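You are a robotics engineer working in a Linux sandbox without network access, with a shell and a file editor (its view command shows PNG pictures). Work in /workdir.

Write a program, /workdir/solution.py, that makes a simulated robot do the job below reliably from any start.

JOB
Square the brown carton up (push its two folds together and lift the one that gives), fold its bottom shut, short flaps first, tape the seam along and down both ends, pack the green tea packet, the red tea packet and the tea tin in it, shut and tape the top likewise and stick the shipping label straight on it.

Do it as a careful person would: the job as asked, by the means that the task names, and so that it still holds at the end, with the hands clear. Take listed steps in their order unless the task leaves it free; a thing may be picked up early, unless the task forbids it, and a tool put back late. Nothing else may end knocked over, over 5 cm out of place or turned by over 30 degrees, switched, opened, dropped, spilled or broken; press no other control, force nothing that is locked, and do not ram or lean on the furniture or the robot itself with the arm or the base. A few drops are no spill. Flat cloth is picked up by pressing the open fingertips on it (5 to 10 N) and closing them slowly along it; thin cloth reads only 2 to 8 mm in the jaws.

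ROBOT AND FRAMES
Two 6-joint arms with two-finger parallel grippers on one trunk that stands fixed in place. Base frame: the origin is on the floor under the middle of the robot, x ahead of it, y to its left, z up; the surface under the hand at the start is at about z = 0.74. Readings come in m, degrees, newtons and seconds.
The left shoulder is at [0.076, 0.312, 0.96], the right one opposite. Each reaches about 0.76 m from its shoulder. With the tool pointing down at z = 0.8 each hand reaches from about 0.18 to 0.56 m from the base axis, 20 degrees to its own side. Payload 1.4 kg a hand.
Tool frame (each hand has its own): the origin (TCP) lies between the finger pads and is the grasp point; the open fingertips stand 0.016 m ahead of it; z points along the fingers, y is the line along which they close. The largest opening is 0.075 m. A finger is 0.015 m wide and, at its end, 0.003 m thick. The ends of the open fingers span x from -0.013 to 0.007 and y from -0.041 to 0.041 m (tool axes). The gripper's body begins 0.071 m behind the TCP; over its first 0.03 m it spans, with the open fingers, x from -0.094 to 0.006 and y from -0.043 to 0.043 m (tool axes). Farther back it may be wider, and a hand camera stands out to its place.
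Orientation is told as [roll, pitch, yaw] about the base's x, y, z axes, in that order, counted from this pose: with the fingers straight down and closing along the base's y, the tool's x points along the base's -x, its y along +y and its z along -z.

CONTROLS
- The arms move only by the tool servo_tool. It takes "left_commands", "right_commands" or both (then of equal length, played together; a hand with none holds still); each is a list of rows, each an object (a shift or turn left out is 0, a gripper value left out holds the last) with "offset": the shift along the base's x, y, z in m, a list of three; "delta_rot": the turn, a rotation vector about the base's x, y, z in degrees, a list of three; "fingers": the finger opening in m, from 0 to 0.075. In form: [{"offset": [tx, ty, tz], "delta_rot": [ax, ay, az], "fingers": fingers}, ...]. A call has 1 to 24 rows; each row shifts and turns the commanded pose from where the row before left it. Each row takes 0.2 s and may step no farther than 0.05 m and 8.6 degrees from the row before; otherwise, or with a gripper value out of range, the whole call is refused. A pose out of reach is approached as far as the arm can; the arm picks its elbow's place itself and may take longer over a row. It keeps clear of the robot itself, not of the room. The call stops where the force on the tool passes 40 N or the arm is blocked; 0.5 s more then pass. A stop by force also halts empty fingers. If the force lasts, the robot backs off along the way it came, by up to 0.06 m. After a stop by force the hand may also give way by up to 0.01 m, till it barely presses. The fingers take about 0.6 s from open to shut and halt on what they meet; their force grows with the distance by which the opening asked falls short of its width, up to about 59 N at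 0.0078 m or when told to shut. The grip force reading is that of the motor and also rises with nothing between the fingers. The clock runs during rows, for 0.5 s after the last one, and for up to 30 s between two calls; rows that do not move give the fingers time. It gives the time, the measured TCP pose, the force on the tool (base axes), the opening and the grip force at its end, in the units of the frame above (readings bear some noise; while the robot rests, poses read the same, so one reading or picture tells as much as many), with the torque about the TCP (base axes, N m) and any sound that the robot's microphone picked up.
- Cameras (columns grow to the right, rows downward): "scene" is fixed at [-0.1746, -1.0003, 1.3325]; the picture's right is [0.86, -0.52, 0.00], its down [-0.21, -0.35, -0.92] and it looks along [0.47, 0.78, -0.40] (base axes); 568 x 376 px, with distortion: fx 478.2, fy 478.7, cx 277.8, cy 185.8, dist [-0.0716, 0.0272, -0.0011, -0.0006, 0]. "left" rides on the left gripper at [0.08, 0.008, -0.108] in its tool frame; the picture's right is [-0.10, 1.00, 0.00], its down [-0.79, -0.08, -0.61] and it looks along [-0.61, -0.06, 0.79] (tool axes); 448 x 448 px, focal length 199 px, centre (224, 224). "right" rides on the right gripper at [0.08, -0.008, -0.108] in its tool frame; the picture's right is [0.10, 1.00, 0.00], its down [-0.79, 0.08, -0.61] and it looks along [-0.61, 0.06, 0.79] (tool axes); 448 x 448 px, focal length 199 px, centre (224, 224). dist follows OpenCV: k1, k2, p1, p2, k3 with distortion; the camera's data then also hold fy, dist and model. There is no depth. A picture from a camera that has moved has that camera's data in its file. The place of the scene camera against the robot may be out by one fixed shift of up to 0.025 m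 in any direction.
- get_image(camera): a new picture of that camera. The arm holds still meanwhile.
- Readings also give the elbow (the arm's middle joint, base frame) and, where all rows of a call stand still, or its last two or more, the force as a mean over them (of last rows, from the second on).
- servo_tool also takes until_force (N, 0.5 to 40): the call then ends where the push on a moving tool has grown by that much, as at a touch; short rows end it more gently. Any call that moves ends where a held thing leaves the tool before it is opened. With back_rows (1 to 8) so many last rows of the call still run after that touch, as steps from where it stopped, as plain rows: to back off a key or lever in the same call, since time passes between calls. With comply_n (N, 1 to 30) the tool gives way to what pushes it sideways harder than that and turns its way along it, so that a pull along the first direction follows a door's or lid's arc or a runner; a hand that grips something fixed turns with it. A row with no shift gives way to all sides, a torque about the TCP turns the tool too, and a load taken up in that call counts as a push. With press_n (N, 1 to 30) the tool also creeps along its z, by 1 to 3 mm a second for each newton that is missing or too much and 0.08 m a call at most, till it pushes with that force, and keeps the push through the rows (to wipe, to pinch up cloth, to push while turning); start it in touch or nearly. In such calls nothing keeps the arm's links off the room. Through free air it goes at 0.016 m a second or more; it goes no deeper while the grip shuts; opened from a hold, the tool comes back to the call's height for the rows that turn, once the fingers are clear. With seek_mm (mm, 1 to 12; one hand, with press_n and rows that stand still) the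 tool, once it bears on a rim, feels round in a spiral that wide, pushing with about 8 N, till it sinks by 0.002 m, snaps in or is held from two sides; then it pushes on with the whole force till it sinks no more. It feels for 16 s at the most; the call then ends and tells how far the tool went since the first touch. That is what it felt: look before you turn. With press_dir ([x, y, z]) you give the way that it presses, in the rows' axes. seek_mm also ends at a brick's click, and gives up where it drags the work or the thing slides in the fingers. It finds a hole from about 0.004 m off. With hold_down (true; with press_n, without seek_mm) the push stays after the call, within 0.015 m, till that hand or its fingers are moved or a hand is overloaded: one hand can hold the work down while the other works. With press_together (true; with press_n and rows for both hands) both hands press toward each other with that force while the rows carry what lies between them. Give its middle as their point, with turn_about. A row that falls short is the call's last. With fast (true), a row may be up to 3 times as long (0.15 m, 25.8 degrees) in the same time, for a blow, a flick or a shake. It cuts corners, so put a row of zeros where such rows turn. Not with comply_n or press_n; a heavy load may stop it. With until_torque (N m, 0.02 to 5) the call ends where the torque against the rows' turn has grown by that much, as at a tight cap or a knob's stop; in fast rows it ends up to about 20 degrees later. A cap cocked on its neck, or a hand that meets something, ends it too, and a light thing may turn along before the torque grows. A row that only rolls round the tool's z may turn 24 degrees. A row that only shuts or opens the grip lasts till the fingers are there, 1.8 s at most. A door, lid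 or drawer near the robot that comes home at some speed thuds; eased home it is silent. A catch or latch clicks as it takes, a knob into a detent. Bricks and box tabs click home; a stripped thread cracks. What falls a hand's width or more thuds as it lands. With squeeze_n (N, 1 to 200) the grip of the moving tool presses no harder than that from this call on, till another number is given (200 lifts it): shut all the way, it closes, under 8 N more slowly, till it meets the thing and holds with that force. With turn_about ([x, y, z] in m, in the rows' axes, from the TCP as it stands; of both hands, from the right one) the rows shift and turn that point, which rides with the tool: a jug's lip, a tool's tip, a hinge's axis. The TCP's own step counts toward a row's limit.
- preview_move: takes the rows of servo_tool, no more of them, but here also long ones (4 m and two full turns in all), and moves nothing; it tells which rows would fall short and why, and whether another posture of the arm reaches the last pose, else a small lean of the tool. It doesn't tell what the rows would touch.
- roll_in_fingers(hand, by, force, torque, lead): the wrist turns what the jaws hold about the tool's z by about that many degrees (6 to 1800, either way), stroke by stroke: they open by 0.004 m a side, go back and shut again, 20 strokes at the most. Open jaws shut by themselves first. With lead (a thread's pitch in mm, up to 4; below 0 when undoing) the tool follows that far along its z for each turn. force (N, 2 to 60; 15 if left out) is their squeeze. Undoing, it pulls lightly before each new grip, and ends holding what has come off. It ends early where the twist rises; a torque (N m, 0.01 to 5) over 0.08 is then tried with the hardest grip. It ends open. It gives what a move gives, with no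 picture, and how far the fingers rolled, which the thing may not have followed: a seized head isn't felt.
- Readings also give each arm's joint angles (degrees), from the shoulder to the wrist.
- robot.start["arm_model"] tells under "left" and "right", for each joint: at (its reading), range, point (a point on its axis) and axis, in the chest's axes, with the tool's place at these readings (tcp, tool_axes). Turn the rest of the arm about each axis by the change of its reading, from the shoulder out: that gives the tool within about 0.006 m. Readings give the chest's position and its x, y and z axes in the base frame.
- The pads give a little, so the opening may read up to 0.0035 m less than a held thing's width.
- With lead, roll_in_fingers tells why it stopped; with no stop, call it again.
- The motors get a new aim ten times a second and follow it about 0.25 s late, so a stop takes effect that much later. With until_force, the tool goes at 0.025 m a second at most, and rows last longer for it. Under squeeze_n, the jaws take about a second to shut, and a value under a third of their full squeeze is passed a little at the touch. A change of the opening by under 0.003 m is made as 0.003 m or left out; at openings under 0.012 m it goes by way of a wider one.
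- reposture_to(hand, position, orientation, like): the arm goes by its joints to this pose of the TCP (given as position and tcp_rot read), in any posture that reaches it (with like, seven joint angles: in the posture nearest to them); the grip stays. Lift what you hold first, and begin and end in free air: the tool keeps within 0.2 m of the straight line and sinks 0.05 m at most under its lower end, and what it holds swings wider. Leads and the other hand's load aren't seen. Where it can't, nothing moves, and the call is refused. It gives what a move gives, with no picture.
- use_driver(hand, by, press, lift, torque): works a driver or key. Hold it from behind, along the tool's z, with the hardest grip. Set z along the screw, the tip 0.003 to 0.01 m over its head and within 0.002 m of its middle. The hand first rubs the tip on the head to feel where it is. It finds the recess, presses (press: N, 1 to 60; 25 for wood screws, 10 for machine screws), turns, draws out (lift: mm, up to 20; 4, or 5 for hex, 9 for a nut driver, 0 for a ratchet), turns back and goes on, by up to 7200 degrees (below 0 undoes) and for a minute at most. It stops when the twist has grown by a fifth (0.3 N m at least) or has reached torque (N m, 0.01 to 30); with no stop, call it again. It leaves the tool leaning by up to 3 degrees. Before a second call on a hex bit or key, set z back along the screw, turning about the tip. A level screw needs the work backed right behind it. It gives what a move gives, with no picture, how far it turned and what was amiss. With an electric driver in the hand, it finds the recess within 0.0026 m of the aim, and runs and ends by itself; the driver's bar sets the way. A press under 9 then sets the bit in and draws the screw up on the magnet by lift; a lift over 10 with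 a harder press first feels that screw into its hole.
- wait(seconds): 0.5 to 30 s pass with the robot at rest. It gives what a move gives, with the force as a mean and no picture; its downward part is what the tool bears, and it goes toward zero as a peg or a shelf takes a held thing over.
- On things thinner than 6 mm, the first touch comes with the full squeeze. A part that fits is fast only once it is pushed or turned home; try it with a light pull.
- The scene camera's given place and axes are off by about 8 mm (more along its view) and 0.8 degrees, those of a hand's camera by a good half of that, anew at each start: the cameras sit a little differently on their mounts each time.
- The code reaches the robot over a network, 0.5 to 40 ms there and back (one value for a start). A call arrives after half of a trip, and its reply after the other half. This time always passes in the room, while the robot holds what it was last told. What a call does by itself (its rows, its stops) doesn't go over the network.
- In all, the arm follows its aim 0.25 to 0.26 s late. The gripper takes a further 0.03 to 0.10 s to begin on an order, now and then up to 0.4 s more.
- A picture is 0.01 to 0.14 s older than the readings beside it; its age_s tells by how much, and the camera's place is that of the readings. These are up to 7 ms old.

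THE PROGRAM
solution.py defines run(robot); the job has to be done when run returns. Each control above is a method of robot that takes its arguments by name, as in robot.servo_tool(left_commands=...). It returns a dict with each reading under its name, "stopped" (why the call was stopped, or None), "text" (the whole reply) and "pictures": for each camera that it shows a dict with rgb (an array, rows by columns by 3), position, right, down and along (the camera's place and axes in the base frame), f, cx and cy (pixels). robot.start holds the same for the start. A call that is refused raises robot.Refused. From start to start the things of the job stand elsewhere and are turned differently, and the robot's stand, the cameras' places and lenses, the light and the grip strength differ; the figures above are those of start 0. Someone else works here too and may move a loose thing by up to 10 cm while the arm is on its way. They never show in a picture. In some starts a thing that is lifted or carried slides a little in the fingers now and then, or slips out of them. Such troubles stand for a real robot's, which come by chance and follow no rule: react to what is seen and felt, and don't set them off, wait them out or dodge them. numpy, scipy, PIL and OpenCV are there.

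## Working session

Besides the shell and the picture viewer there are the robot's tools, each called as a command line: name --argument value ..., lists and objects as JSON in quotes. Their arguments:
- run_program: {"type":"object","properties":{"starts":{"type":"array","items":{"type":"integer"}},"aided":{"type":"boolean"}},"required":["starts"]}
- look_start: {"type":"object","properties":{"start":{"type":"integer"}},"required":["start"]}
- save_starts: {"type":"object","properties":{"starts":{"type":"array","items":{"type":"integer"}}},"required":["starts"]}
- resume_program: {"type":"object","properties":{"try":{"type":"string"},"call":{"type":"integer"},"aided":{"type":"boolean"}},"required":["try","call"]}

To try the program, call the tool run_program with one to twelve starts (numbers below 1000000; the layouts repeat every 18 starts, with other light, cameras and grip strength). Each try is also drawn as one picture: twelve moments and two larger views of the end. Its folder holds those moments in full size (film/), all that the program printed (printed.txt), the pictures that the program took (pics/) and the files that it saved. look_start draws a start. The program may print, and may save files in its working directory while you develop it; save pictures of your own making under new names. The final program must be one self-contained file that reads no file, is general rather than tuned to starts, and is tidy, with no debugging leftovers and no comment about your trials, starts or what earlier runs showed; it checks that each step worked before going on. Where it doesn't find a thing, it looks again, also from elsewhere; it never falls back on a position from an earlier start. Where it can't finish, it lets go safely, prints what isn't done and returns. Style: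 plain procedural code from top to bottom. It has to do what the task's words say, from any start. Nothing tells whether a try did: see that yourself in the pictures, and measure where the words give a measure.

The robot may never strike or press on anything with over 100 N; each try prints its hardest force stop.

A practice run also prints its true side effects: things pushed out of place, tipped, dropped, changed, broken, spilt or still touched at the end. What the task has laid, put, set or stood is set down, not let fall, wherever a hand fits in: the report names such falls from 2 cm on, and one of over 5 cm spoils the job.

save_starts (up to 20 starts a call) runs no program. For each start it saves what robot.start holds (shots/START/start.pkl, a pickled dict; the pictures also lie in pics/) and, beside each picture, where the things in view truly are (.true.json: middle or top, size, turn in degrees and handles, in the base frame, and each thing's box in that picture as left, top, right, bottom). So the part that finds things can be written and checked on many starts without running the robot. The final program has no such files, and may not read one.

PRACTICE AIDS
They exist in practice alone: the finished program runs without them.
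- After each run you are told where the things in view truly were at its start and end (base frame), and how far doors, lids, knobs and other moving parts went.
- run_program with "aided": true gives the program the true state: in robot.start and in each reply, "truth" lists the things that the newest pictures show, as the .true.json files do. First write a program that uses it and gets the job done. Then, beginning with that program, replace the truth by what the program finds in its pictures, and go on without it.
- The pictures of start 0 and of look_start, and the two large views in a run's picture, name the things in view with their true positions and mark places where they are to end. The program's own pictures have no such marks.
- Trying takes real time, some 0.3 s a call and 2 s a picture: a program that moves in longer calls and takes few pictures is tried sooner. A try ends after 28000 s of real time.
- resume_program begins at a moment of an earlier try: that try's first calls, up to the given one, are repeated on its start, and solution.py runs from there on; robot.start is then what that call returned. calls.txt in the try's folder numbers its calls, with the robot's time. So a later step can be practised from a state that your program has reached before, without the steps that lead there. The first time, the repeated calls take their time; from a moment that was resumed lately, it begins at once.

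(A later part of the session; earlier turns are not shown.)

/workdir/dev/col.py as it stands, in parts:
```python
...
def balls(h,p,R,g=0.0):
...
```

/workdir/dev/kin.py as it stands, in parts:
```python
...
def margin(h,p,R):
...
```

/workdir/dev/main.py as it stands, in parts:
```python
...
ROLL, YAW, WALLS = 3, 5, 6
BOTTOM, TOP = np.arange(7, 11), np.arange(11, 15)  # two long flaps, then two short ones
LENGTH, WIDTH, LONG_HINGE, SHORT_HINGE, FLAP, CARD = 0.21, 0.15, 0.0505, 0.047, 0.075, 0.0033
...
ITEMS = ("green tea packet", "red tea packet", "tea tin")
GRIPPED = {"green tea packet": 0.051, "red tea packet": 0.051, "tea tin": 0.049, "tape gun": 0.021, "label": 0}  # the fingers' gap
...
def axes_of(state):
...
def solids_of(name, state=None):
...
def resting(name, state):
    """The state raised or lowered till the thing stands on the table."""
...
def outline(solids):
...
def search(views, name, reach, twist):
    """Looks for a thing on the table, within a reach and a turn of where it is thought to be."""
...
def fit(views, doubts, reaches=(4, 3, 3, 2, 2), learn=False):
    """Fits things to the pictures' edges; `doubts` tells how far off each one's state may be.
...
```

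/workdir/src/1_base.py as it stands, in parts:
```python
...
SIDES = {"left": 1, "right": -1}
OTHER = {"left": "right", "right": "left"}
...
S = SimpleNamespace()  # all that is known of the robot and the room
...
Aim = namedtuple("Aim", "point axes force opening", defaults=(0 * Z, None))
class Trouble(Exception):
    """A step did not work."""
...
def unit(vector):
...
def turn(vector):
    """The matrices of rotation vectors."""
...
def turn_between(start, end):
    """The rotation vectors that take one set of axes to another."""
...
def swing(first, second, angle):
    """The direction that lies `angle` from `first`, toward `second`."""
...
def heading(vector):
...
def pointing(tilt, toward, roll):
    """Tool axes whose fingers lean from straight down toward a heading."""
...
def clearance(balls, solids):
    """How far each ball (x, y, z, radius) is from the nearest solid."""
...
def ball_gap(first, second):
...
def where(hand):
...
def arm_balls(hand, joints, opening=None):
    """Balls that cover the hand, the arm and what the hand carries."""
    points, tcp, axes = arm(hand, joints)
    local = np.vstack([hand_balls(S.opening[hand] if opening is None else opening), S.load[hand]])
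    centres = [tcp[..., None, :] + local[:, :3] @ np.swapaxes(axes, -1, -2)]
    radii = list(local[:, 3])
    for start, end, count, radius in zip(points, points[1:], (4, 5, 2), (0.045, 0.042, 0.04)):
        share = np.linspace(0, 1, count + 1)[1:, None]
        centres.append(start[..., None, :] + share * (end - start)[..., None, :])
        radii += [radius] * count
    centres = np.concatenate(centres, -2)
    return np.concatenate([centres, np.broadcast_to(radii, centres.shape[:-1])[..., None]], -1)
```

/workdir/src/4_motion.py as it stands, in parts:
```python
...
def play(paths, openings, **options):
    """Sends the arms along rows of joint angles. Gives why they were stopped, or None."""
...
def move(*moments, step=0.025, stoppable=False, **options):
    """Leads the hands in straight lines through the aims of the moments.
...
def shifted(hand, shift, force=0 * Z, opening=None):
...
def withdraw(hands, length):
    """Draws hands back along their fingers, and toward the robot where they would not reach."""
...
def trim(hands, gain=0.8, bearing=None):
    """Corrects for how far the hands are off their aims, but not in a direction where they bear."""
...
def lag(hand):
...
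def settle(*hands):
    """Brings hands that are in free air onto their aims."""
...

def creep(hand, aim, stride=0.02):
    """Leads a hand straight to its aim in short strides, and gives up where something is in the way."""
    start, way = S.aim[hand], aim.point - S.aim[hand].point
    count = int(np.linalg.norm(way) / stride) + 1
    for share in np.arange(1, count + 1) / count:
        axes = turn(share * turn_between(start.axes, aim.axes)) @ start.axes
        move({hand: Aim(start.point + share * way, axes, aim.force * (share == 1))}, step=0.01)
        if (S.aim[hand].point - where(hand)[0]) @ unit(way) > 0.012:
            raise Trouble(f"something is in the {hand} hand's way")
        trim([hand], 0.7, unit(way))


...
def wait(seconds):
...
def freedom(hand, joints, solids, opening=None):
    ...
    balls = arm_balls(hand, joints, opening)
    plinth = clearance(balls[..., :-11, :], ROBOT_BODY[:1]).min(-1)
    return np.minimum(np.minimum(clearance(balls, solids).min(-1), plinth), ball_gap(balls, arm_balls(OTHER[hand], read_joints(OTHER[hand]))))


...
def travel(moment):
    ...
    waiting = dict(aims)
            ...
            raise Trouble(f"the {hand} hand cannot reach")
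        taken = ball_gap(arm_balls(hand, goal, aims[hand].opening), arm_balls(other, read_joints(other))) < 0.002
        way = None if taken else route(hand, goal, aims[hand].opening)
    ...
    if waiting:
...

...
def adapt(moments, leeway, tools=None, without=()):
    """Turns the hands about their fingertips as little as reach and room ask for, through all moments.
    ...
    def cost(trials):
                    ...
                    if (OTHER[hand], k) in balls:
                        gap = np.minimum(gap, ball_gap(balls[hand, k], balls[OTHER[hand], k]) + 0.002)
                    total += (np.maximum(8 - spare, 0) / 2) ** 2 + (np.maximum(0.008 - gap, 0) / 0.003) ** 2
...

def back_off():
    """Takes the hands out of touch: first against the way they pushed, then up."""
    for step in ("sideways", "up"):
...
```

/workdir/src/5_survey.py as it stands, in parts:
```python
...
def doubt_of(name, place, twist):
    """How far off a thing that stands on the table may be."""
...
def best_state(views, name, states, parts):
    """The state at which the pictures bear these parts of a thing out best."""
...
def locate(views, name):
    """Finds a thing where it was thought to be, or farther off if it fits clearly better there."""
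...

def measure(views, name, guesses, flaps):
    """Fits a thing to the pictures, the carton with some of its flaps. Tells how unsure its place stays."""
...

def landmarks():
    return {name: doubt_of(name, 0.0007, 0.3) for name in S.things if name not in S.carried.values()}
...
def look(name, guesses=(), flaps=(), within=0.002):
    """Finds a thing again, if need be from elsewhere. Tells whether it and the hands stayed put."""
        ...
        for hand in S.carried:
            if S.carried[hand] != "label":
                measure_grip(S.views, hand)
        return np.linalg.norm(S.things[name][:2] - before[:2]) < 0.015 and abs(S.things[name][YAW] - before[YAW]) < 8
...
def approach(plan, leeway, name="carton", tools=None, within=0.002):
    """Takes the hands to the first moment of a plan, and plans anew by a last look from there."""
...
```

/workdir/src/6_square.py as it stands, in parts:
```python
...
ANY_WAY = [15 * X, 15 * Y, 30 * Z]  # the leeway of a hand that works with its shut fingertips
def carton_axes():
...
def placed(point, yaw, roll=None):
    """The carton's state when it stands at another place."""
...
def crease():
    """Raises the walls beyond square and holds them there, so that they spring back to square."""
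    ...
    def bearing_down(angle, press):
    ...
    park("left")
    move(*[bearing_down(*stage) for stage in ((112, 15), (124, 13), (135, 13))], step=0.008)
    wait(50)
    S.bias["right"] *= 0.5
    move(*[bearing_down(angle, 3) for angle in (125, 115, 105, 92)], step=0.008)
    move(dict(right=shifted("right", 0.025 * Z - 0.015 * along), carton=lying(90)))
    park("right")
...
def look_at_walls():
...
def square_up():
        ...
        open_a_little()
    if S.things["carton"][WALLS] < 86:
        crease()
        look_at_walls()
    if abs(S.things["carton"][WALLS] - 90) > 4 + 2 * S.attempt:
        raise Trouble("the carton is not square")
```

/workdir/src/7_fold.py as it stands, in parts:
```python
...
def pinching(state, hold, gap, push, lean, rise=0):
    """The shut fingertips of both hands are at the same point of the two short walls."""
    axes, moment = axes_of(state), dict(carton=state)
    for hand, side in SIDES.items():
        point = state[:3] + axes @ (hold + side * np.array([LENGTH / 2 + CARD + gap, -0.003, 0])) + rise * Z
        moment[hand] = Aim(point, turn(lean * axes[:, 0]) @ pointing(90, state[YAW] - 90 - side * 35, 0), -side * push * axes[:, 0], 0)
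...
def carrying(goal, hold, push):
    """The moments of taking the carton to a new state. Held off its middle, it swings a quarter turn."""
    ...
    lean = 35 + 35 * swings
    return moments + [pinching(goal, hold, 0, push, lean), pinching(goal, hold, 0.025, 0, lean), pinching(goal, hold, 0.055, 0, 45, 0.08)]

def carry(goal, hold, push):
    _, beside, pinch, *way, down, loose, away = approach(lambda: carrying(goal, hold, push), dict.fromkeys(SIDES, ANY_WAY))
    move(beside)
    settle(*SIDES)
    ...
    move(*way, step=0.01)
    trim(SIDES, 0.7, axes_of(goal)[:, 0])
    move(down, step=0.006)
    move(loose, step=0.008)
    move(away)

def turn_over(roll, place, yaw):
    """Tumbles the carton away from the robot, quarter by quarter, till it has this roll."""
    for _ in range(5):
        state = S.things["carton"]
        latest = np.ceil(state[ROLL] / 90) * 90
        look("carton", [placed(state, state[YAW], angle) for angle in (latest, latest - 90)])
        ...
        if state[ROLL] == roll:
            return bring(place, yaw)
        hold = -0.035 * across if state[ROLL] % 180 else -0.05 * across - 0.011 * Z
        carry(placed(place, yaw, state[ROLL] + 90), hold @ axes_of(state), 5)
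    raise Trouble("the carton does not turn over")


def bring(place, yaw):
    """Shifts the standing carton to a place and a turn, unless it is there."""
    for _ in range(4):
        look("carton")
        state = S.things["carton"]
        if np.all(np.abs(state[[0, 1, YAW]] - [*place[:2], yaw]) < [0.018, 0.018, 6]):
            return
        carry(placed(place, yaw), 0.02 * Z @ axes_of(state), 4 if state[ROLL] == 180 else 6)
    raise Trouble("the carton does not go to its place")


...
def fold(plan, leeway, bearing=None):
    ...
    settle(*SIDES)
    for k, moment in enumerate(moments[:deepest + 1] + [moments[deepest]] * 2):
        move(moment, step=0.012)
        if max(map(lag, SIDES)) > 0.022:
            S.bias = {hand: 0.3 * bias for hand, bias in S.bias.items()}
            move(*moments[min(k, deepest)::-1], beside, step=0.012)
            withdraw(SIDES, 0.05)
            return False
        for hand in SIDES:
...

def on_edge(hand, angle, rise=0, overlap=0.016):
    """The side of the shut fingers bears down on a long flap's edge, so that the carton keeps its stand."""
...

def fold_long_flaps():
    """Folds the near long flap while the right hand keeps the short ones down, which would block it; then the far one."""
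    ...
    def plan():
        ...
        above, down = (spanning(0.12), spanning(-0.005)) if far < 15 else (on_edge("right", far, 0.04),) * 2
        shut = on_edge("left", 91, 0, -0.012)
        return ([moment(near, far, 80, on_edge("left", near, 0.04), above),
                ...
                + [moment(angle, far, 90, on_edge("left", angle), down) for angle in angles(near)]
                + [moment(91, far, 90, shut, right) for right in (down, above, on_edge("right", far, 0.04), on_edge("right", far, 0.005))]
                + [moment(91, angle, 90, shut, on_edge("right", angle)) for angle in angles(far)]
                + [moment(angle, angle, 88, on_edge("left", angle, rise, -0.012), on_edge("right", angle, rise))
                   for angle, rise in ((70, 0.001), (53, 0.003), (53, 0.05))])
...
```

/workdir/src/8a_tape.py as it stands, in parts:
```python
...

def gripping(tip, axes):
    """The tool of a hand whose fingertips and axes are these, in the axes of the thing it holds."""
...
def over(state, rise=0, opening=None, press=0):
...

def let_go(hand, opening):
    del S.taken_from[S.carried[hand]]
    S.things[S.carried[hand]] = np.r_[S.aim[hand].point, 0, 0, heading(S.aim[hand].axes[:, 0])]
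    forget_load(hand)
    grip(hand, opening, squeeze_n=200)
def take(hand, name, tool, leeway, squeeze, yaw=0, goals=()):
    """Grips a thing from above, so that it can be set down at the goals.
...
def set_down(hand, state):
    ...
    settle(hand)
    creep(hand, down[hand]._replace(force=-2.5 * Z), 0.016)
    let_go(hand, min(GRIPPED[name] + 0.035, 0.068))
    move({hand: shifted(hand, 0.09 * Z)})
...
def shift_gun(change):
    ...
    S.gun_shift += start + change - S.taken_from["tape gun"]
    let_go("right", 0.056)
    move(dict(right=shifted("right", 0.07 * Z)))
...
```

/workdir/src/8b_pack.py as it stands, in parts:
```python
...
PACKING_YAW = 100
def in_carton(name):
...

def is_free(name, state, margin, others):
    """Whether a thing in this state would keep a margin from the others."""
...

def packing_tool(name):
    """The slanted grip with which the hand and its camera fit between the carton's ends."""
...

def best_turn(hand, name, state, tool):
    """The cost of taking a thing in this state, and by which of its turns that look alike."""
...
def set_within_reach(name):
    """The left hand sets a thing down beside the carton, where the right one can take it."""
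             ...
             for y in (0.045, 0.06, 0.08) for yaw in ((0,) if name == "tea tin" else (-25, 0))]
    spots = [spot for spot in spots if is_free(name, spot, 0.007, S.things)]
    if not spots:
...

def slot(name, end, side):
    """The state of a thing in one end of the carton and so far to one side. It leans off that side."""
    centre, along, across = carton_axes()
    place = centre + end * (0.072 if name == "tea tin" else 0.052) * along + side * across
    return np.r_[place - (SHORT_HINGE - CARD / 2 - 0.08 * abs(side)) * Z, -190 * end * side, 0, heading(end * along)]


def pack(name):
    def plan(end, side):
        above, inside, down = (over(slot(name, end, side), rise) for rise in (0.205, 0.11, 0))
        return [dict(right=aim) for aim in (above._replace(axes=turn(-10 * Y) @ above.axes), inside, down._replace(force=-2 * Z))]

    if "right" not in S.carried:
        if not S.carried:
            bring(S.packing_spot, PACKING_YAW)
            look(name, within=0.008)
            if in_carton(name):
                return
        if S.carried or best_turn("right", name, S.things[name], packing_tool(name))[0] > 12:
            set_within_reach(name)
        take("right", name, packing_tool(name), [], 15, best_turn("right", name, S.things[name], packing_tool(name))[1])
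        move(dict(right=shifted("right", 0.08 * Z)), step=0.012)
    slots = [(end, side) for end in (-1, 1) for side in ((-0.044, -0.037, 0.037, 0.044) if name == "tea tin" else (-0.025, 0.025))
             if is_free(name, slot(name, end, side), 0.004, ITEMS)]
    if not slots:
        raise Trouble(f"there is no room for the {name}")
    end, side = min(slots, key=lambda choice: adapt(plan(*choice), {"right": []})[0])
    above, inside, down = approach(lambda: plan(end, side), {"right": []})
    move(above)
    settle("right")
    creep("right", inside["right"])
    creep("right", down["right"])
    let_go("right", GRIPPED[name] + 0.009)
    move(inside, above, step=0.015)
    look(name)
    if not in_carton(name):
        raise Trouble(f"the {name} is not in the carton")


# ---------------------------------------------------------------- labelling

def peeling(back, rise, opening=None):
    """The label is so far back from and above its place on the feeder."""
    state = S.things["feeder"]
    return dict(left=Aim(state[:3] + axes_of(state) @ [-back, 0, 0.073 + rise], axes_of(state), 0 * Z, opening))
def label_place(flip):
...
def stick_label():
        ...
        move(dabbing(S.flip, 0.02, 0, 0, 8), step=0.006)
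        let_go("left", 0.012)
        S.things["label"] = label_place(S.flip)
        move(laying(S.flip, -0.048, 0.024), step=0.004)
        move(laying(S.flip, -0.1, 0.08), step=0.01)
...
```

```bash
cd /workdir; cat > /tmp/e.py <<'E'
import re
def sub(f,a,b,n=1):
    p='/workdir/src/'+f; s=open(p).read(); assert s.count(a)>=1,(f,a); assert n==0 or s.count(a)==n,(f,a,s.count(a)); open(p,'w').write(s.replace(a,b))
def between(f,a,b,new):
    p='/workdir/src/'+f; s=open(p).read(); i=s.index(a); j=s.index(b,i) if b else len(s); open(p,'w').write(s[:i]+new+s[j:])
E
cp /tmp/e.py dev/e.py; cat > /tmp/c.py <<'E'
from e import *
open('/workdir/src/1_base.py','a').write('')
sub('1_base.py','''    return np.concatenate([centres, np.broadcast_to(radii, centres.shape[:-1])[..., None]], -1)
''','''    return np.concatenate([centres, np.broadcast_to(radii, centres.shape[:-1])[..., None]], -1)


def arms_gap(first, second):
    """The gap between two arms' balls. The robot keeps a gripper's body farther off the other arm and its elbow."""
    gap = ball_gap(first, second)
    for body, links in ((first[..., 14:16, :], second), (second[..., 14:16, :], first)):
        gap = np.minimum(gap, np.minimum(ball_gap(body, links[..., -11:, :]) - 0.075, ball_gap(body, links[..., -8:-7, :]) - 0.11))
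    return gap
''')
sub('4_motion.py','ball_gap(balls, arm_balls(OTHER','arms_gap(balls, arm_balls(OTHER')
sub('4_motion.py','taken = ball_gap(','taken = arms_gap(')
sub('4_motion.py','ball_gap(balls[hand, k], balls','arms_gap(balls[hand, k], balls')
between('4_motion.py','def creep','def grip','''def creep(hand, aim, stride=0.02, near_enough=0):
    """Leads a hand straight to its aim in short strides, and gives up where something is in the way."""
    start, way = S.aim[hand], aim.point - S.aim[hand].point
    count = int(np.linalg.norm(way) / stride) + 1
    for share in np.arange(1, count + 1) / count:
        axes = turn(share * turn_between(start.axes, aim.axes)) @ start.axes
        move({hand: Aim(start.point + share * way, axes, aim.force * (share == 1))}, step=0.01)
        point = where(hand)[0]
        if lag(hand) > 0.006 and (aim.point - point) @ unit(way) < near_enough:
            return
        if (S.aim[hand].point - point) @ unit(way) > 0.012 or lag(hand) > 0.025:
            raise Trouble(f"something is in the {hand} hand's way")
        trim([hand], 0.7, unit(way))


''')
# looks
between('5_survey.py','def measure(views','def landmarks','''def refine(views, name, guesses, flaps):
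    """Fits a thing to the pictures, the carton with some of its flaps. Gives the share of edges found and the doubt left."""
    doubt, tried = doubt_of(name, 0.01, 3), []
    for guess in guesses:
        S.things[name] = guess.copy()
        tried.append((search(views, name, np.array([0.05, 0.09]), 15), S.things[name]))
    if tried:
        S.things[name] = max(tried, key=lambda pair: pair[0])[1]
    locate(views, name)
    for flap in flaps:
        states = np.repeat([S.things[name]], 30, 0)
        states[:, flap] = np.linspace(-45, 100, 30)
        S.things[name] = best_state(views, name, states, [3 * ((flap - BOTTOM[0]) % 4) + 1 + (flap >= TOP[0])])
        doubt[flap] = 5
    doubt[2] = 0.002
    if name == "carton":
        doubt[WALLS] = 5
    found, unsure = fit(views, landmarks() | {name: doubt})
    if name == "carton":
        S.things[name] = resting(name, S.things[name])
    return found[name], unsure[name][:2].max()


def skewed(walls, share=0):
    """The carton's state at another angle of its walls. Its long walls take a share of the change."""
    state = S.things["carton"].copy()
    state[YAW] += share * (walls - state[WALLS]) * np.cos(np.radians(state[ROLL]))
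    state[WALLS] = walls
    return resting("carton", state)


def measure(views, name, guesses, flaps):
    """Tells how unsure a thing's place stays. An untaped carton that fits badly may have been skewed."""
    found, unsure = refine(views, name, guesses, flaps)
    if name == "carton" and found < 0.42 and S.things[name][WALLS] > 45 and S.things[name][BOTTOM[0]] < 75:
        found, unsure = refine(views, name, [S.things[name]] + [skewed(walls, 0.6) for walls in range(35, 105, 7)], flaps)
    return unsure if found > 0.3 else np.inf


''')
sub('5_survey.py','''            if S.carried[hand] != "label":
''','''            if S.carried[hand] == "tape gun":
''')
# crease
sub('6_square.py','''    move(*[bearing_down(*stage) for stage in ((112, 15), (124, 13), (135, 13))], step=0.008)
    wait(50)
    S.bias["right"] *= 0.5
    move(*[bearing_down(angle, 3) for angle in (125, 115, 105, 92)], step=0.008)
''','''    peak = np.clip(walls + (93 - walls) / SET, 102, 135)
    move(*[bearing_down(angle, press) for angle, press in zip(np.linspace(101, peak, 4)[1:], (15, 13, 13))], step=0.008)
    wait(50)
    S.bias["right"] *= 0.5
    move(*[bearing_down(angle, 3) for angle in np.linspace(peak, 92, 5)[1:]], step=0.008)
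''')
sub('6_square.py','''shut fingertips

''','''shut fingertips
SET = 0.62  # the share of a bend that a fold keeps

''')
sub('6_square.py','''    if S.things["carton"][WALLS] < 86:
        crease()
        look_at_walls()
    if abs(S.things["carton"][WALLS] - 90) > 4 + 2 * S.attempt:
''','''    if S.things["carton"][WALLS] < 82:
        crease()
        look_at_walls()
    if not 82 <= S.things["carton"][WALLS] < 105:
''')
# tumble
sub('7_fold.py','''    return moments + [pinching(goal, hold, 0, push, lean), pinching(goal, hold, 0.025, 0, lean), pinching(goal, hold, 0.055, 0, 45, 0.08)]''',
'''    return moments + [pinching(goal, hold, 0, push, lean, 0.005 * swings), pinching(goal, hold, 0.025, 0, lean, 0.005 * swings),
                      pinching(goal, hold, 0.055, 0, 45, 0.08)]''')
sub('7_fold.py','''    _, beside, pinch, *way, down, loose, away = approach(lambda: carrying(goal, hold, push), dict.fromkeys(SIDES, ANY_WAY))
''','''    swings = goal[ROLL] != S.things["carton"][ROLL]
    _, beside, pinch, *way, down, loose, away = approach(lambda: carrying(goal, hold, push), dict.fromkeys(SIDES, ANY_WAY))
''')
sub('7_fold.py','''    trim(SIDES, 0.7, axes_of(goal)[:, 0])
''','''    trim(SIDES, 0.7, axes_of(goal)[:, 0])
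    if swings:
        wait(6)
''')
sub('7_fold.py','''            return bring(place, yaw)
        hold =''','''            return bring(place, yaw)
        if state[ROLL] == 90 and state[WALLS] < 72:
            square_up()
            continue
        hold =''')
sub('7_fold.py','''    for _ in range(5):
        state = S.things["carton"]
        latest''','''    for _ in range(6):
        state = S.things["carton"]
        latest''')
sub('7_fold.py','''def bring(place, yaw):
    """Shifts the standing carton to a place and a turn, unless it is there."""
    for _ in range(4):
        look("carton")
        state = S.things["carton"]
        if np.all(np.abs(state[[0, 1, YAW]] - [*place[:2], yaw]) < [0.018, 0.018, 6]):
            return
        carry(placed(place, yaw), 0.02 * Z @ axes_of(state), 4 if state[ROLL] == 180 else 6)
    raise Trouble("the carton does not go to its place")
''','''def on_long_flaps(state, rise, opening=None):
    """Each hand's fingers reach down on both sides of a long bottom flap."""
    moment = dict(carton=state)
    for (hand, side), flap in zip(SIDES.items(), solids_of("carton", state)[1:5:3]):
        along = flap.axes[:, 0]
        moment[hand] = Aim(flap.centre + side * 0.07 * along + (0.01 + rise) * Z, pointing(15, heading(-side * along), 0), 0 * Z, opening)
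    return moment


def straighten():
    """Takes the skewed standing carton by two flaps and bends it the other way, so that it springs back to square."""
    def plan():
        state, walls = S.things["carton"].copy(), S.things["carton"][WALLS]
        bent = [skewed(angle, 0.5) for angle in np.linspace(walls, walls + (90 - walls) / SET, 5)[1:]]
        return ([on_long_flaps(state, rise, 0.04) for rise in (0.09, 0.045, 0)] + [on_long_flaps(state, 0, 0) for state in bent]
                + [on_long_flaps(skewed(90, 0.5), 0), on_long_flaps(skewed(90, 0.5), 0.08, 0.03)])

    _, near, down, *bending, square, away = approach(plan, dict.fromkeys(SIDES, [8 * Y]))
    move(near)
    settle(*SIDES)
    move(down, step=0.01)
    play({hand: [S.joints[hand]] * 6 for hand in SIDES}, dict.fromkeys(SIDES, [0] * 6))
    for moment in bending + bending[-1:] * 2:
        move(moment, step=0.008)
        trim(SIDES, 0.6)
    wait(15)
    S.bias = {hand: 0.3 * bias for hand, bias in S.bias.items()}
    move(square, step=0.008)
    play({hand: [S.joints[hand]] * 4 for hand in SIDES}, dict.fromkeys(SIDES, [0.03] * 4))
    move(away, step=0.015)


def bring(place, yaw):
    """Shifts the standing carton to a place and a turn, unless it is there."""
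    for _ in range(6):
        look("carton")
        state = S.things["carton"]
        if abs(state[WALLS] - 90) > 6 and state[BOTTOM[:2]].max() < 15:
            straighten()
        elif np.any(np.abs(state[[0, 1, YAW]] - [*place[:2], yaw]) > [0.018, 0.018, 6]):
            carry(placed(place, yaw), 0.02 * Z @ axes_of(state), 4 if state[ROLL] == 180 else 6)
        else:
            return
    raise Trouble("the carton does not go to its place")
''')
sub('7_fold.py','''            S.bias = {hand: 0.3 * bias for hand, bias in S.bias.items()}
            move(*moments[min(k, deepest)::-1], beside, step=0.012)
            withdraw(SIDES, 0.05)
''','''            back_off()
''')
sub('7_fold.py','''    for k, moment in enumerate(moments[:deepest + 1] + [moments[deepest]] * 2):''','''    for moment in moments[:deepest + 1] + [moments[deepest]] * 2:''')
between('7_fold.py','def on_edge','def fold_long_flaps','''def on_edge(hand, angle, rise=0):
    """The side of the shut fingers bears down on a long flap's edge, so that the carton keeps its stand.

    The left ones slide onto their flap's face as it goes down, out of the other flap's way."""
    (centre, along, across), side = carton_axes(), SIDES[hand]
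    back = np.interp(angle, [42, 78], [0, 0.04]) * (hand == "left")
    edge = centre + LONG_HINGE * Z + side * (0.078 * along - (WIDTH + CARD) / 2 * across) + min(FLAP + 0.016 - back, FLAP) * swing(Z, side * across, angle)
    force = np.interp(angle, [0, 15, 35], [1, 2, 0]) * side * across - (np.interp(angle, [25, 66], [9, 5.5]) + 40 * back) * Z
    axes = pointing(76 + 4 * side, heading(across) - 40 * side, 0)
    return Aim(edge + rise * Z + axes @ [-0.008, 0, max(0.016 - back, 0)], axes, force * (rise == 0), 0)


''')
sub('7_fold.py','shut = on_edge("left", 91, 0, -0.012)','shut = on_edge("left", 91)')
sub('7_fold.py','on_edge("left", angle, rise, -0.012)','on_edge("left", angle, rise)')
sub('7_fold.py','''for right in (down, above, on_edge("right", far, 0.04)''','''for right in (above, on_edge("right", far, 0.04)''')
# take / set down / pack
sub('8a_tape.py','''def let_go(hand, opening):
    del S.taken_from[S.carried[hand]]
    S.things[S.carried[hand]] = np.r_[S.aim[hand].point, 0, 0, heading(S.aim[hand].axes[:, 0])]
''','''def let_go(hand, opening, state):
    del S.taken_from[S.carried[hand]]
    S.things[S.carried[hand]] = state * [1, 1, 1, 0, 0, 1]
''')
sub('8a_tape.py','''down[hand]._replace(force=-2.5 * Z), 0.016)
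    let_go(hand, min(GRIPPED[name] + 0.035, 0.068))''','''down[hand]._replace(force=-2.5 * Z), 0.016, 0.018)
    let_go(hand, min(GRIPPED[name] + 0.035, 0.068), state)''')
sub('8a_tape.py','let_go("right", 0.056)','let_go("right", 0.056, start + change)')
sub('8b_pack.py','''        let_go("left", 0.012)
        S.things["label"] = label_place(S.flip)
''','''        let_go("left", 0.012, label_place(S.flip))
''')
between('8b_pack.py','def is_free','def best_turn','''def margin(name, state, others):
    """How far a thing in this state would be from the others."""
    points = outline(solids_of(name, state))[0]
    return clearance(np.c_[points, np.zeros(len(points))], [s for other in others if other != name for s in solids_of(other)]).min()


def packing_tool(name):
    """The slanted grip with which the hand and its camera fit between the carton's ends."""
    return gripping(np.array([0 if name == "tea tin" else 0.02, 0, 0.02]), pointing(35, 0, 0))


''')
sub('8b_pack.py','if is_free(name, spot, 0.007, S.things)]','if margin(name, spot, S.things) > 0.007]')
between('8b_pack.py','def slot','def pack','''def slot(name, end, side):
    """The state of a thing in one end of the carton and so far to one side. It leans off that side."""
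    centre, along, across = carton_axes()
    lean = np.interp(abs(side), [0.018, 0.037], [0, 16])
    place = centre + end * (0.073 if name == "tea tin" else 0.051) * along + side * across - (SHORT_HINGE - CARD / 2) * Z
    return np.r_[place, -end * np.sign(side) * lean, 0, heading(end * along)]


''')
between('8b_pack.py','def pack(name)','# ---------------------------------------------------------------- label','''def pack(name):
    def plan(end, side):
        state = slot(name, end, side)
        above, inside, down = (over(state, rise) for rise in (0.205, 0.11, 0.004 + 0.00045 * abs(state[ROLL])))
        return [dict(right=aim) for aim in (above._replace(axes=turn(-10 * Y) @ above.axes), inside, down)]

    def cost(end, side):
        crowding = max(0.02 - margin(name, slot(name, end, side) * [1, 1, 1, 0, 1, 1], ITEMS), 0)
        return adapt(plan(end, side), {"right": []})[0] + (crowding / 0.003) ** 2

    if "right" not in S.carried:
        if not S.carried:
            bring(S.packing_spot, PACKING_YAW)
            look(name, within=0.008)
            if in_carton(name):
                return
        if S.carried or best_turn("right", name, S.things[name], packing_tool(name))[0] > 12:
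            set_within_reach(name)
        take("right", name, packing_tool(name), [], 20, best_turn("right", name, S.things[name], packing_tool(name))[1])
        move(dict(right=shifted("right", 0.08 * Z)), step=0.012)
    sides = (-0.036, -0.03, 0, 0.03, 0.036) if name == "tea tin" else (-0.036, 0.036)
    slots = sorted(((end, side) for end in (-1, 1) for side in sides), key=lambda choice: cost(*choice))
    end, side = slots[S.attempt // 2]
    above, inside, down = approach(lambda: plan(end, side), {"right": []})
    move(above)
    settle("right")
    creep("right", inside["right"])
    creep("right", down["right"], 0.015, 0.014)
    let_go("right", GRIPPED[name] + 0.009, slot(name, end, side))
    S.bias["right"] *= 0.5
    move(inside, above, step=0.015)
    look(name)
    if not in_carton(name):
        raise Trouble(f"the {name} is not in the carton")


''')
E
cd /tmp && python c.py && cd /workdir && sh dev/build.sh; cat dev/dry.py | head -70; cat dev/all.sh dev/f.sh
```

```text
"""dry run: dry.py first last layouts..."""
import sys,time,copy,traceback; sys.path.insert(0,'/workdir/dev')
from fake import *
L=pickle.load(open('/workdir/dev/layouts_old.pkl','rb'))
OUT=[]; VERB=[0]
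def setup(st):
    vars(S).clear(); r=Fake(st); begin(r); D=copy.deepcopy(L[st])
    for k in('things','calibration','information'): setattr(S,k,D[k])
    g=S.things['tape gun']; g[:3]+=axes_of(g)@[0.228,-0.036,0]; g[2]=GUN_HEIGHT; lay_out(); S.attempt=0
    for h in SIDES:
        q=np.array([SIDES[h]*15,-25,105,60,90,0.]); r.P[h]=list(arm(h,q,NOMINAL)[1:])
    S.reply=r.rep()
    for h in SIDES: resume_from_reading(h)
    return r
def who(): return '/'.join(f.name for f in traceback.extract_stack() if f.filename.endswith('main.py') and f.name not in('play','move','approach','follow','travel','do','turn_hands'))
def look2(name,guesses=(),flaps=(),within=0):
    S.views=[]
    if len(guesses)==1: S.things[name]=guesses[0].copy()
    return True
M.look=look2
_hold=M.hold
def hold2(hand,name,*a):
    S.robot.w[hand]=GRIPPED[name]; return _hold(hand,name,*a)
M.hold=hold2
M.loaded=lambda h,j,f:j
_adapt=M.adapt
def adapt2(*a,**k):
    r=_adapt(*a,**k)
    if who().split('/')[-1]!='adapt' and (r[0]>3 or VERB[0]): OUT.append('%s:c%.0f'%(who().split('/')[-1],r[0]))
    return r
M.adapt=adapt2
_play=M.play
def play2(paths,openings,**o):
    for h,p in paths.items():
        p=np.array(p); b=arm_balls(h,p); sp=np.minimum(p-LOWEST,HIGHEST-p).min()
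        n=len(hand_balls(0))
        gap=clearance(np.concatenate([b[:,TIP_BALLS:n],b[:,-11:]],1),room(['carton'])).min()
        ob=arm_balls(OTHER[h],np.array(paths.get(OTHER[h],[read_joints(OTHER[h])])))
        g2=ball_gap(b,ob).min()
        if (sp<1 or gap<0.001 or g2<0.001) and not (OUT and OUT[-1].startswith('%s:%s['%(who().split('/')[-1],h[0]))): OUT.append('%s:%s[sp%.0f room%.0f arm%.0f]'%(who().split('/')[-1],h[0],sp,gap*1000,g2*1000))
    return _play(paths,openings,**o)
M.play=play2
_sw=M.set_within_reach
def sw2(name):
    _sw(name); OUT.append('RELAY%s'%(S.things[name][[0,1,5]]*[1000,1000,1]).round())
M.set_within_reach=sw2
def dry(st,fn):
    r=setup(st); OUT.clear(); t=time.time()
    try: fn()
    except Trouble as e: OUT.append('TROUBLE %s @%s'%(e,'/'.join(f'{f.name}:{f.lineno}' for f in traceback.extract_tb(e.__traceback__)[1:])))
    print(st,'spot',(S.spot[:2]*1000).round(),'%.0fs sim %.0fs'%(time.time()-t,r.t),' '.join(OUT),flush=True)
def explain(moments,tools):
    out=[]
    for k,m in enumerate(moments):
        cs=solids_of('carton',m.get('carton')); balls={}
        for h in SIDES:
            if h in m and h in tools:
                p,f=tools[h]; ax=m[h].axes@f.T; j,sp=solve(h,m[h].point-ax@p,ax)
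                op=[mm[h].opening for mm in moments[:k+1] if h in mm and mm[h].opening is not None]
                b=balls[h]=arm_balls(h,j,op[-1] if op else None); n=len(hand_balls(0)); o=[]
                if sp<5: o.append('sp%.0f(j%d)'%(sp,np.argmin(np.minimum(j-LOWEST,HIGHEST-j))))
                names={**{n_:solids_of(n_) for n_ in S.things if n_!='carton' and n_ not in S.carried.values()},'carton':cs,'room':room(list(S.things))}
                for nm,so in names.items():
                    g=clearance(b[TIP_BALLS:n],so); g2=clearance(b[-11:],so).min()-0.01
                    if g.min()<0.004: o.append('%s%.0f(b%d)'%(nm[:6],g.min()*1000,g.argmin()+TIP_BALLS))
                    if g2<0.004: o.append('arm-%s%.0f'%(nm[:6],g2*1000))
                if len(balls)==2 and ball_gap(*balls.values())<0.003: o.append('hands%.0f'%(1000*ball_gap(*balls.values())))
                if o: out.append('%d%s:%s'%(k,h[0],','.join(o)))
    return ' '.join(out)
def adapt3(moments,*a,**k):
#!/bin/sh
sh /workdir/dev/build.sh; (python $1 0 1 2 3 4 5 6 7 > /tmp/o1 2>&1 &  python $1 8 9 10 11 12 13 14 15 > /tmp/o2 2>&1; wait); cat /tmp/o1 /tmp/o2 | cut -c1-${2:-260}
sed 's/#[0-9]* \(#\)/\1/g; s/#[0-9]* \(#\)/\1/g;s/#[0-9]* \(#\)/\1/g; s/#[0-9]* \(#\)/\1/g; s/ [0-9]*s sim [0-9]*s//; s/ #[0-9]*$//'
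```

```bash
cd /workdir && ls && wc -l src/*.py && cat dev/build.sh dev/all.sh dev/f.sh && cat dev/wrapper.py && cat dev/spy.py
```

```text
dev
pics
runs
shots
solution.py
src
start0
  221 src/1_base.py
  111 src/2_things.py
  317 src/3_vision.py
  349 src/4_motion.py
  210 src/5_survey.py
  190 src/6_square.py
  214 src/7_fold.py
  255 src/8a_tape.py
  171 src/8b_pack.py
   40 src/9_run.py
 2078 total
#!/bin/sh
cat /workdir/src/[0-9]*.py > /workdir/dev/main.py
#!/bin/sh
sh /workdir/dev/build.sh; (python $1 0 1 2 3 4 5 6 7 > /tmp/o1 2>&1 &  python $1 8 9 10 11 12 13 14 15 > /tmp/o2 2>&1; wait); cat /tmp/o1 /tmp/o2 | cut -c1-${2:-260}
sed 's/#[0-9]* \(#\)/\1/g; s/#[0-9]* \(#\)/\1/g;s/#[0-9]* \(#\)/\1/g; s/#[0-9]* \(#\)/\1/g; s/ [0-9]*s sim [0-9]*s//; s/ #[0-9]*$//'
import sys; sys.path.insert(0,'/workdir/dev')
import spy
def run(robot): spy.go(robot)
"""dev wrapper: logs calls and truth"""
import sys,pickle,time,json,glob,os,traceback,numpy as np; sys.path.insert(0,'/workdir/dev')
import main as M
from main import *
np.set_printoptions(precision=4,suppress=True,linewidth=220)
def body_points(th):
    t=np.radians(th); d=0.15*np.array([-np.cos(t),np.sin(t),0]); A=np.array([.105,0,0]); B=-A; U=np.array([0,0,1.])
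    mids=dict(front=0*A,right=B+d/2,back=d,left=A+d/2); out={}
    nrm=dict(front=-Y,back=Y,right=np.array([-np.sin(t),-np.cos(t),0]),left=np.array([np.sin(t),np.cos(t),0]))
    for k,m in mids.items():
        out[(k+' wall' if k!='front' else 'brown carton','centre')]=m+0.0017*nrm[k]
        hz=0.0505 if k in('front','back') else 0.047
        out[(k+' top flap','pivot')]=m+0.0017*nrm[k]+hz*U; out[(k+' bottom flap','pivot')]=m+0.0017*nrm[k]-hz*U
    out[('right wall','pivot')]=B; out[('back wall','pivot')]=B+d; out[('left wall','pivot')]=A+d
    return out
def true_carton(T):
    try:
        th=T['left wall']['now'] if 'left wall' in T else T['right wall']['now'] if 'right wall' in T else 180-T['back wall']['now']
        B=body_points(th); ks=[k for k in B if k[0] in T]
        P=np.array([B[k] for k in ks]); Q=np.array([T[k[0]][k[1]] for k in ks])
        R=Rotation.align_vectors(Q-Q.mean(0),P-P.mean(0))[0].as_matrix(); o=Q.mean(0)-R@P.mean(0)
        c=o+R@(B[('back wall','centre')]-[0,0.0017,0])/2
        fl=[T.get(f'{w} {e} flap',{}).get('now',np.nan) for e in ('bottom','top') for w in ('front','back','left','right')]
        return np.r_[c,Rotation.from_matrix(R).as_euler('xyz',degrees=True),th,fl]
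    except Exception as e: return None
def fmt(s):
    if s is None: return '?'
    o='(%.0f %.0f %.0f) r%.0f p%.0f y%.1f'%(*(np.array(s[:3])*1000),s[3]%360 if s[3]%360<350 else s[3]%360-360,s[4],s[5])
    if len(s)>6: o+=' w%.1f ['%s[6]+' '.join('%.0f'%x for x in s[7:11])+'|'+' '.join('%.0f'%x for x in s[11:])+']'
    return o
NAMES={'tape gun':'red tape gun','label':'shipping label','feeder':'shipping label'}
class Spy:
    def __init__(s,robot):
        s.r=robot; s.start=robot.start; s.Refused=robot.Refused; s.truth={}; s.packets=[]; s.all={}; s.n=0; s.t=robot.start.get('t',0)
        s.f=open('notes.txt','w',buffering=1); s.g=open('log.txt','w',buffering=1); s.take(robot.start)
    def take(s,r):
        if r.get('truth'):
            s.truth={t['name'].replace('brown carton ',''):t for t in r['truth']}; s.all.update(s.truth); s.packets=[t for t in r['truth'] if t['name']=='tea packet']
        if 't' in r: s.t=r['t']
        return r
    def note(s,*a): print(f'[{s.n} {s.t:.0f}s]',*a,file=s.f); print(f'[{s.n} {s.t:.0f}s] ##',*a,file=s.g)
    def true(s,name):
        if name=='carton': return fmt(true_carton(s.truth))
        t=s.truth.get(NAMES.get(name,name))
        if 'packet' in name and s.packets: t=min(s.packets,key=lambda t:np.linalg.norm(np.array(t['centre'])-S.things[name][:3]))
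        if not t: return '?'
        return '(%.0f %.0f %.0f) y%s t%s'%(*(np.array(t['centre'])*1000),t.get('yaw'),t.get('tilt'))+(' h%s'%(np.array(t['handles'][0])*1000).round() if t.get('handles') else '')
    def __getattr__(s,k):
        def call(**kw):
            r=s.take(getattr(s.r,k)(**kw)); s.n+=1
            if r.get('stopped') and 'until_force' not in kw: s.note('  STOP',r['stopped'][:110])
            if 'out of reach' in r.get('text',''): s.note('  SHORT',[l for l in r['text'].split('\n') if 'out of reach' in l][0].replace('out of reach, approached as far as the arm can','')[:130])
            if r.get('heard'): s.note('  HEARD',str(r['heard'])[:80])
            try:
                if k!='get_image':
                    old=S.reply; S.reply=r; fr=[f.name for f in traceback.extract_stack() if f.filename.endswith('main.py')]
                    o=[]
                    for h in SIDES:
                        if h+'_commands' in kw:
                            p,R=where(h); o.append('%s e=%s/%.0f F=%s g%.0f'%(h[0],((p-S.aim[h].point)*1000).round().astype(int),np.linalg.norm(turn_between(R,S.aim[h].axes)),np.round(r[h+'_contact_force']).astype(int),r[h+'_finger_gap']*1000))
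                    S.reply=old
                    print(f'[{s.n} {s.t:.0f}s]','/'.join(x for x in fr if x not in ('do','play','send','run'))[-34:],*o,s.true('carton'),*[s.true(n) for n in S.carried.values()],file=s.g)
                else: print(f'[{s.n}] pic',kw['camera'],file=s.g)
            except Exception as e: print('log?',repr(e),file=s.g)
            return r
        return call
    def save(s,k):
        D={a:b for a,b in vars(S).items() if a not in('robot','reply','views')}
        pickle.dump(dict(S=D,k=k,n=s.n,all=s.all,p=np.r_[S.reply['left_position'],S.reply['right_position']]),open(f'state_{s.t:.1f}_{s.n}_{k}.pkl','wb'))
def wrap_fn(name,after):
    f=getattr(M,name)
    def g(*a,**k):
        t=time.process_time(); r=f(*a,**k); after(r,time.process_time()-t,*a,**k); return r
    setattr(M,name,g)
def slim(v): return SimpleNamespace(**{k:x for k,x in vars(v).items() if k not in('shade','maps','free','lens')},lens={k:x for k,x in v.lens.items() if k!='rgb'})
def instrument(spy):
    f=M.measure
    def keep(views,*a,**k):
        pickle.dump(dict(S={a:b for a,b in vars(S).items() if a not in('robot','reply','views')},views=[slim(v) for v in views],a=a,k=k,truth=spy.truth),open(f'look_{spy.n}.pkl','wb'))
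        return f(views,*a,**k)
    M.measure=keep
    wrap_fn('measure',lambda r,dt,views,name,*a,**k: spy.note('  look',name,'%.1f'%(r*1000),''.join(v.camera[0] for v in views),'%.2f'%S.found if hasattr(S,'found') else '',fmt(S.things[name]),'TRUE',spy.true(name),'cpu%.0f'%dt))
    wrap_fn('adapt',lambda r,dt,*a,**k: spy.note('  adapt %.1f'%r[0],'cpu%.0f'%dt) if r[0]>6 and 'turn_hands' in [f.name for f in traceback.extract_stack()] else None)
    wrap_fn('taped_share',lambda r,dt,*a: spy.note('  taped %.2f'%r))
    wrap_fn('measure_grip',lambda r,dt,views,hand: spy.note('  grip',S.carried[hand],(S.tool[hand][0]*1000).round(),fmt(S.things[S.carried[hand]]),'TRUE',spy.true(S.carried[hand])))
    wrap_fn('fit',lambda r,dt,views,doubts,*a,**k: setattr(S,'found',min(r[0][n] for n in doubts if doubts[n][0]>0.005)) if any(d[0]>0.005 for d in doubts.values()) else None)
def go(robot,first=None,last=99):
    spy=Spy(robot); k0=0
    if spy.t>0:
        p=np.r_[robot.start['left_position'],robot.start['right_position']]; best=(9,None,None)
        for f in sorted(glob.glob('/workdir/runs/*/state_*.pkl')):
            if abs(float(os.path.basename(f).split('_')[1])-spy.t)<3:
                D=pickle.load(open(f,'rb')); e=np.abs(D['p']-p).max()
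                if e<=best[0]: best=(e,f,D)
        assert best[0]<0.004,best[:2]
        D=best[2]; vars(S).update(D['S']); S.robot,S.reply=spy,robot.start; vars(S).setdefault('taken_from',{}); vars(S).setdefault('taped',False); k0=D['k']; spy.n=D['n']; spy.all={**D['all'],**spy.all}; spy.note('resumed',best[1])
    else: begin(spy)
    instrument(spy)
    M.print=lambda *a:(spy.note('PRINT',*a),print(*a))
    for k,(name,step) in enumerate(STEPS):
        if k<(k0 if first is None else first) or k>last: continue
        spy.note('=== step',k,name)
        try: ok=do(name,step)
        except Exception: spy.note(traceback.format_exc()); raise
        if not ok: spy.note('FAILED'); break
        S.reply=spy.wait(seconds=0.5); spy.save(k+1)
    spy.get_image(camera='scene'); spy.note('end',spy.true('carton'))
```

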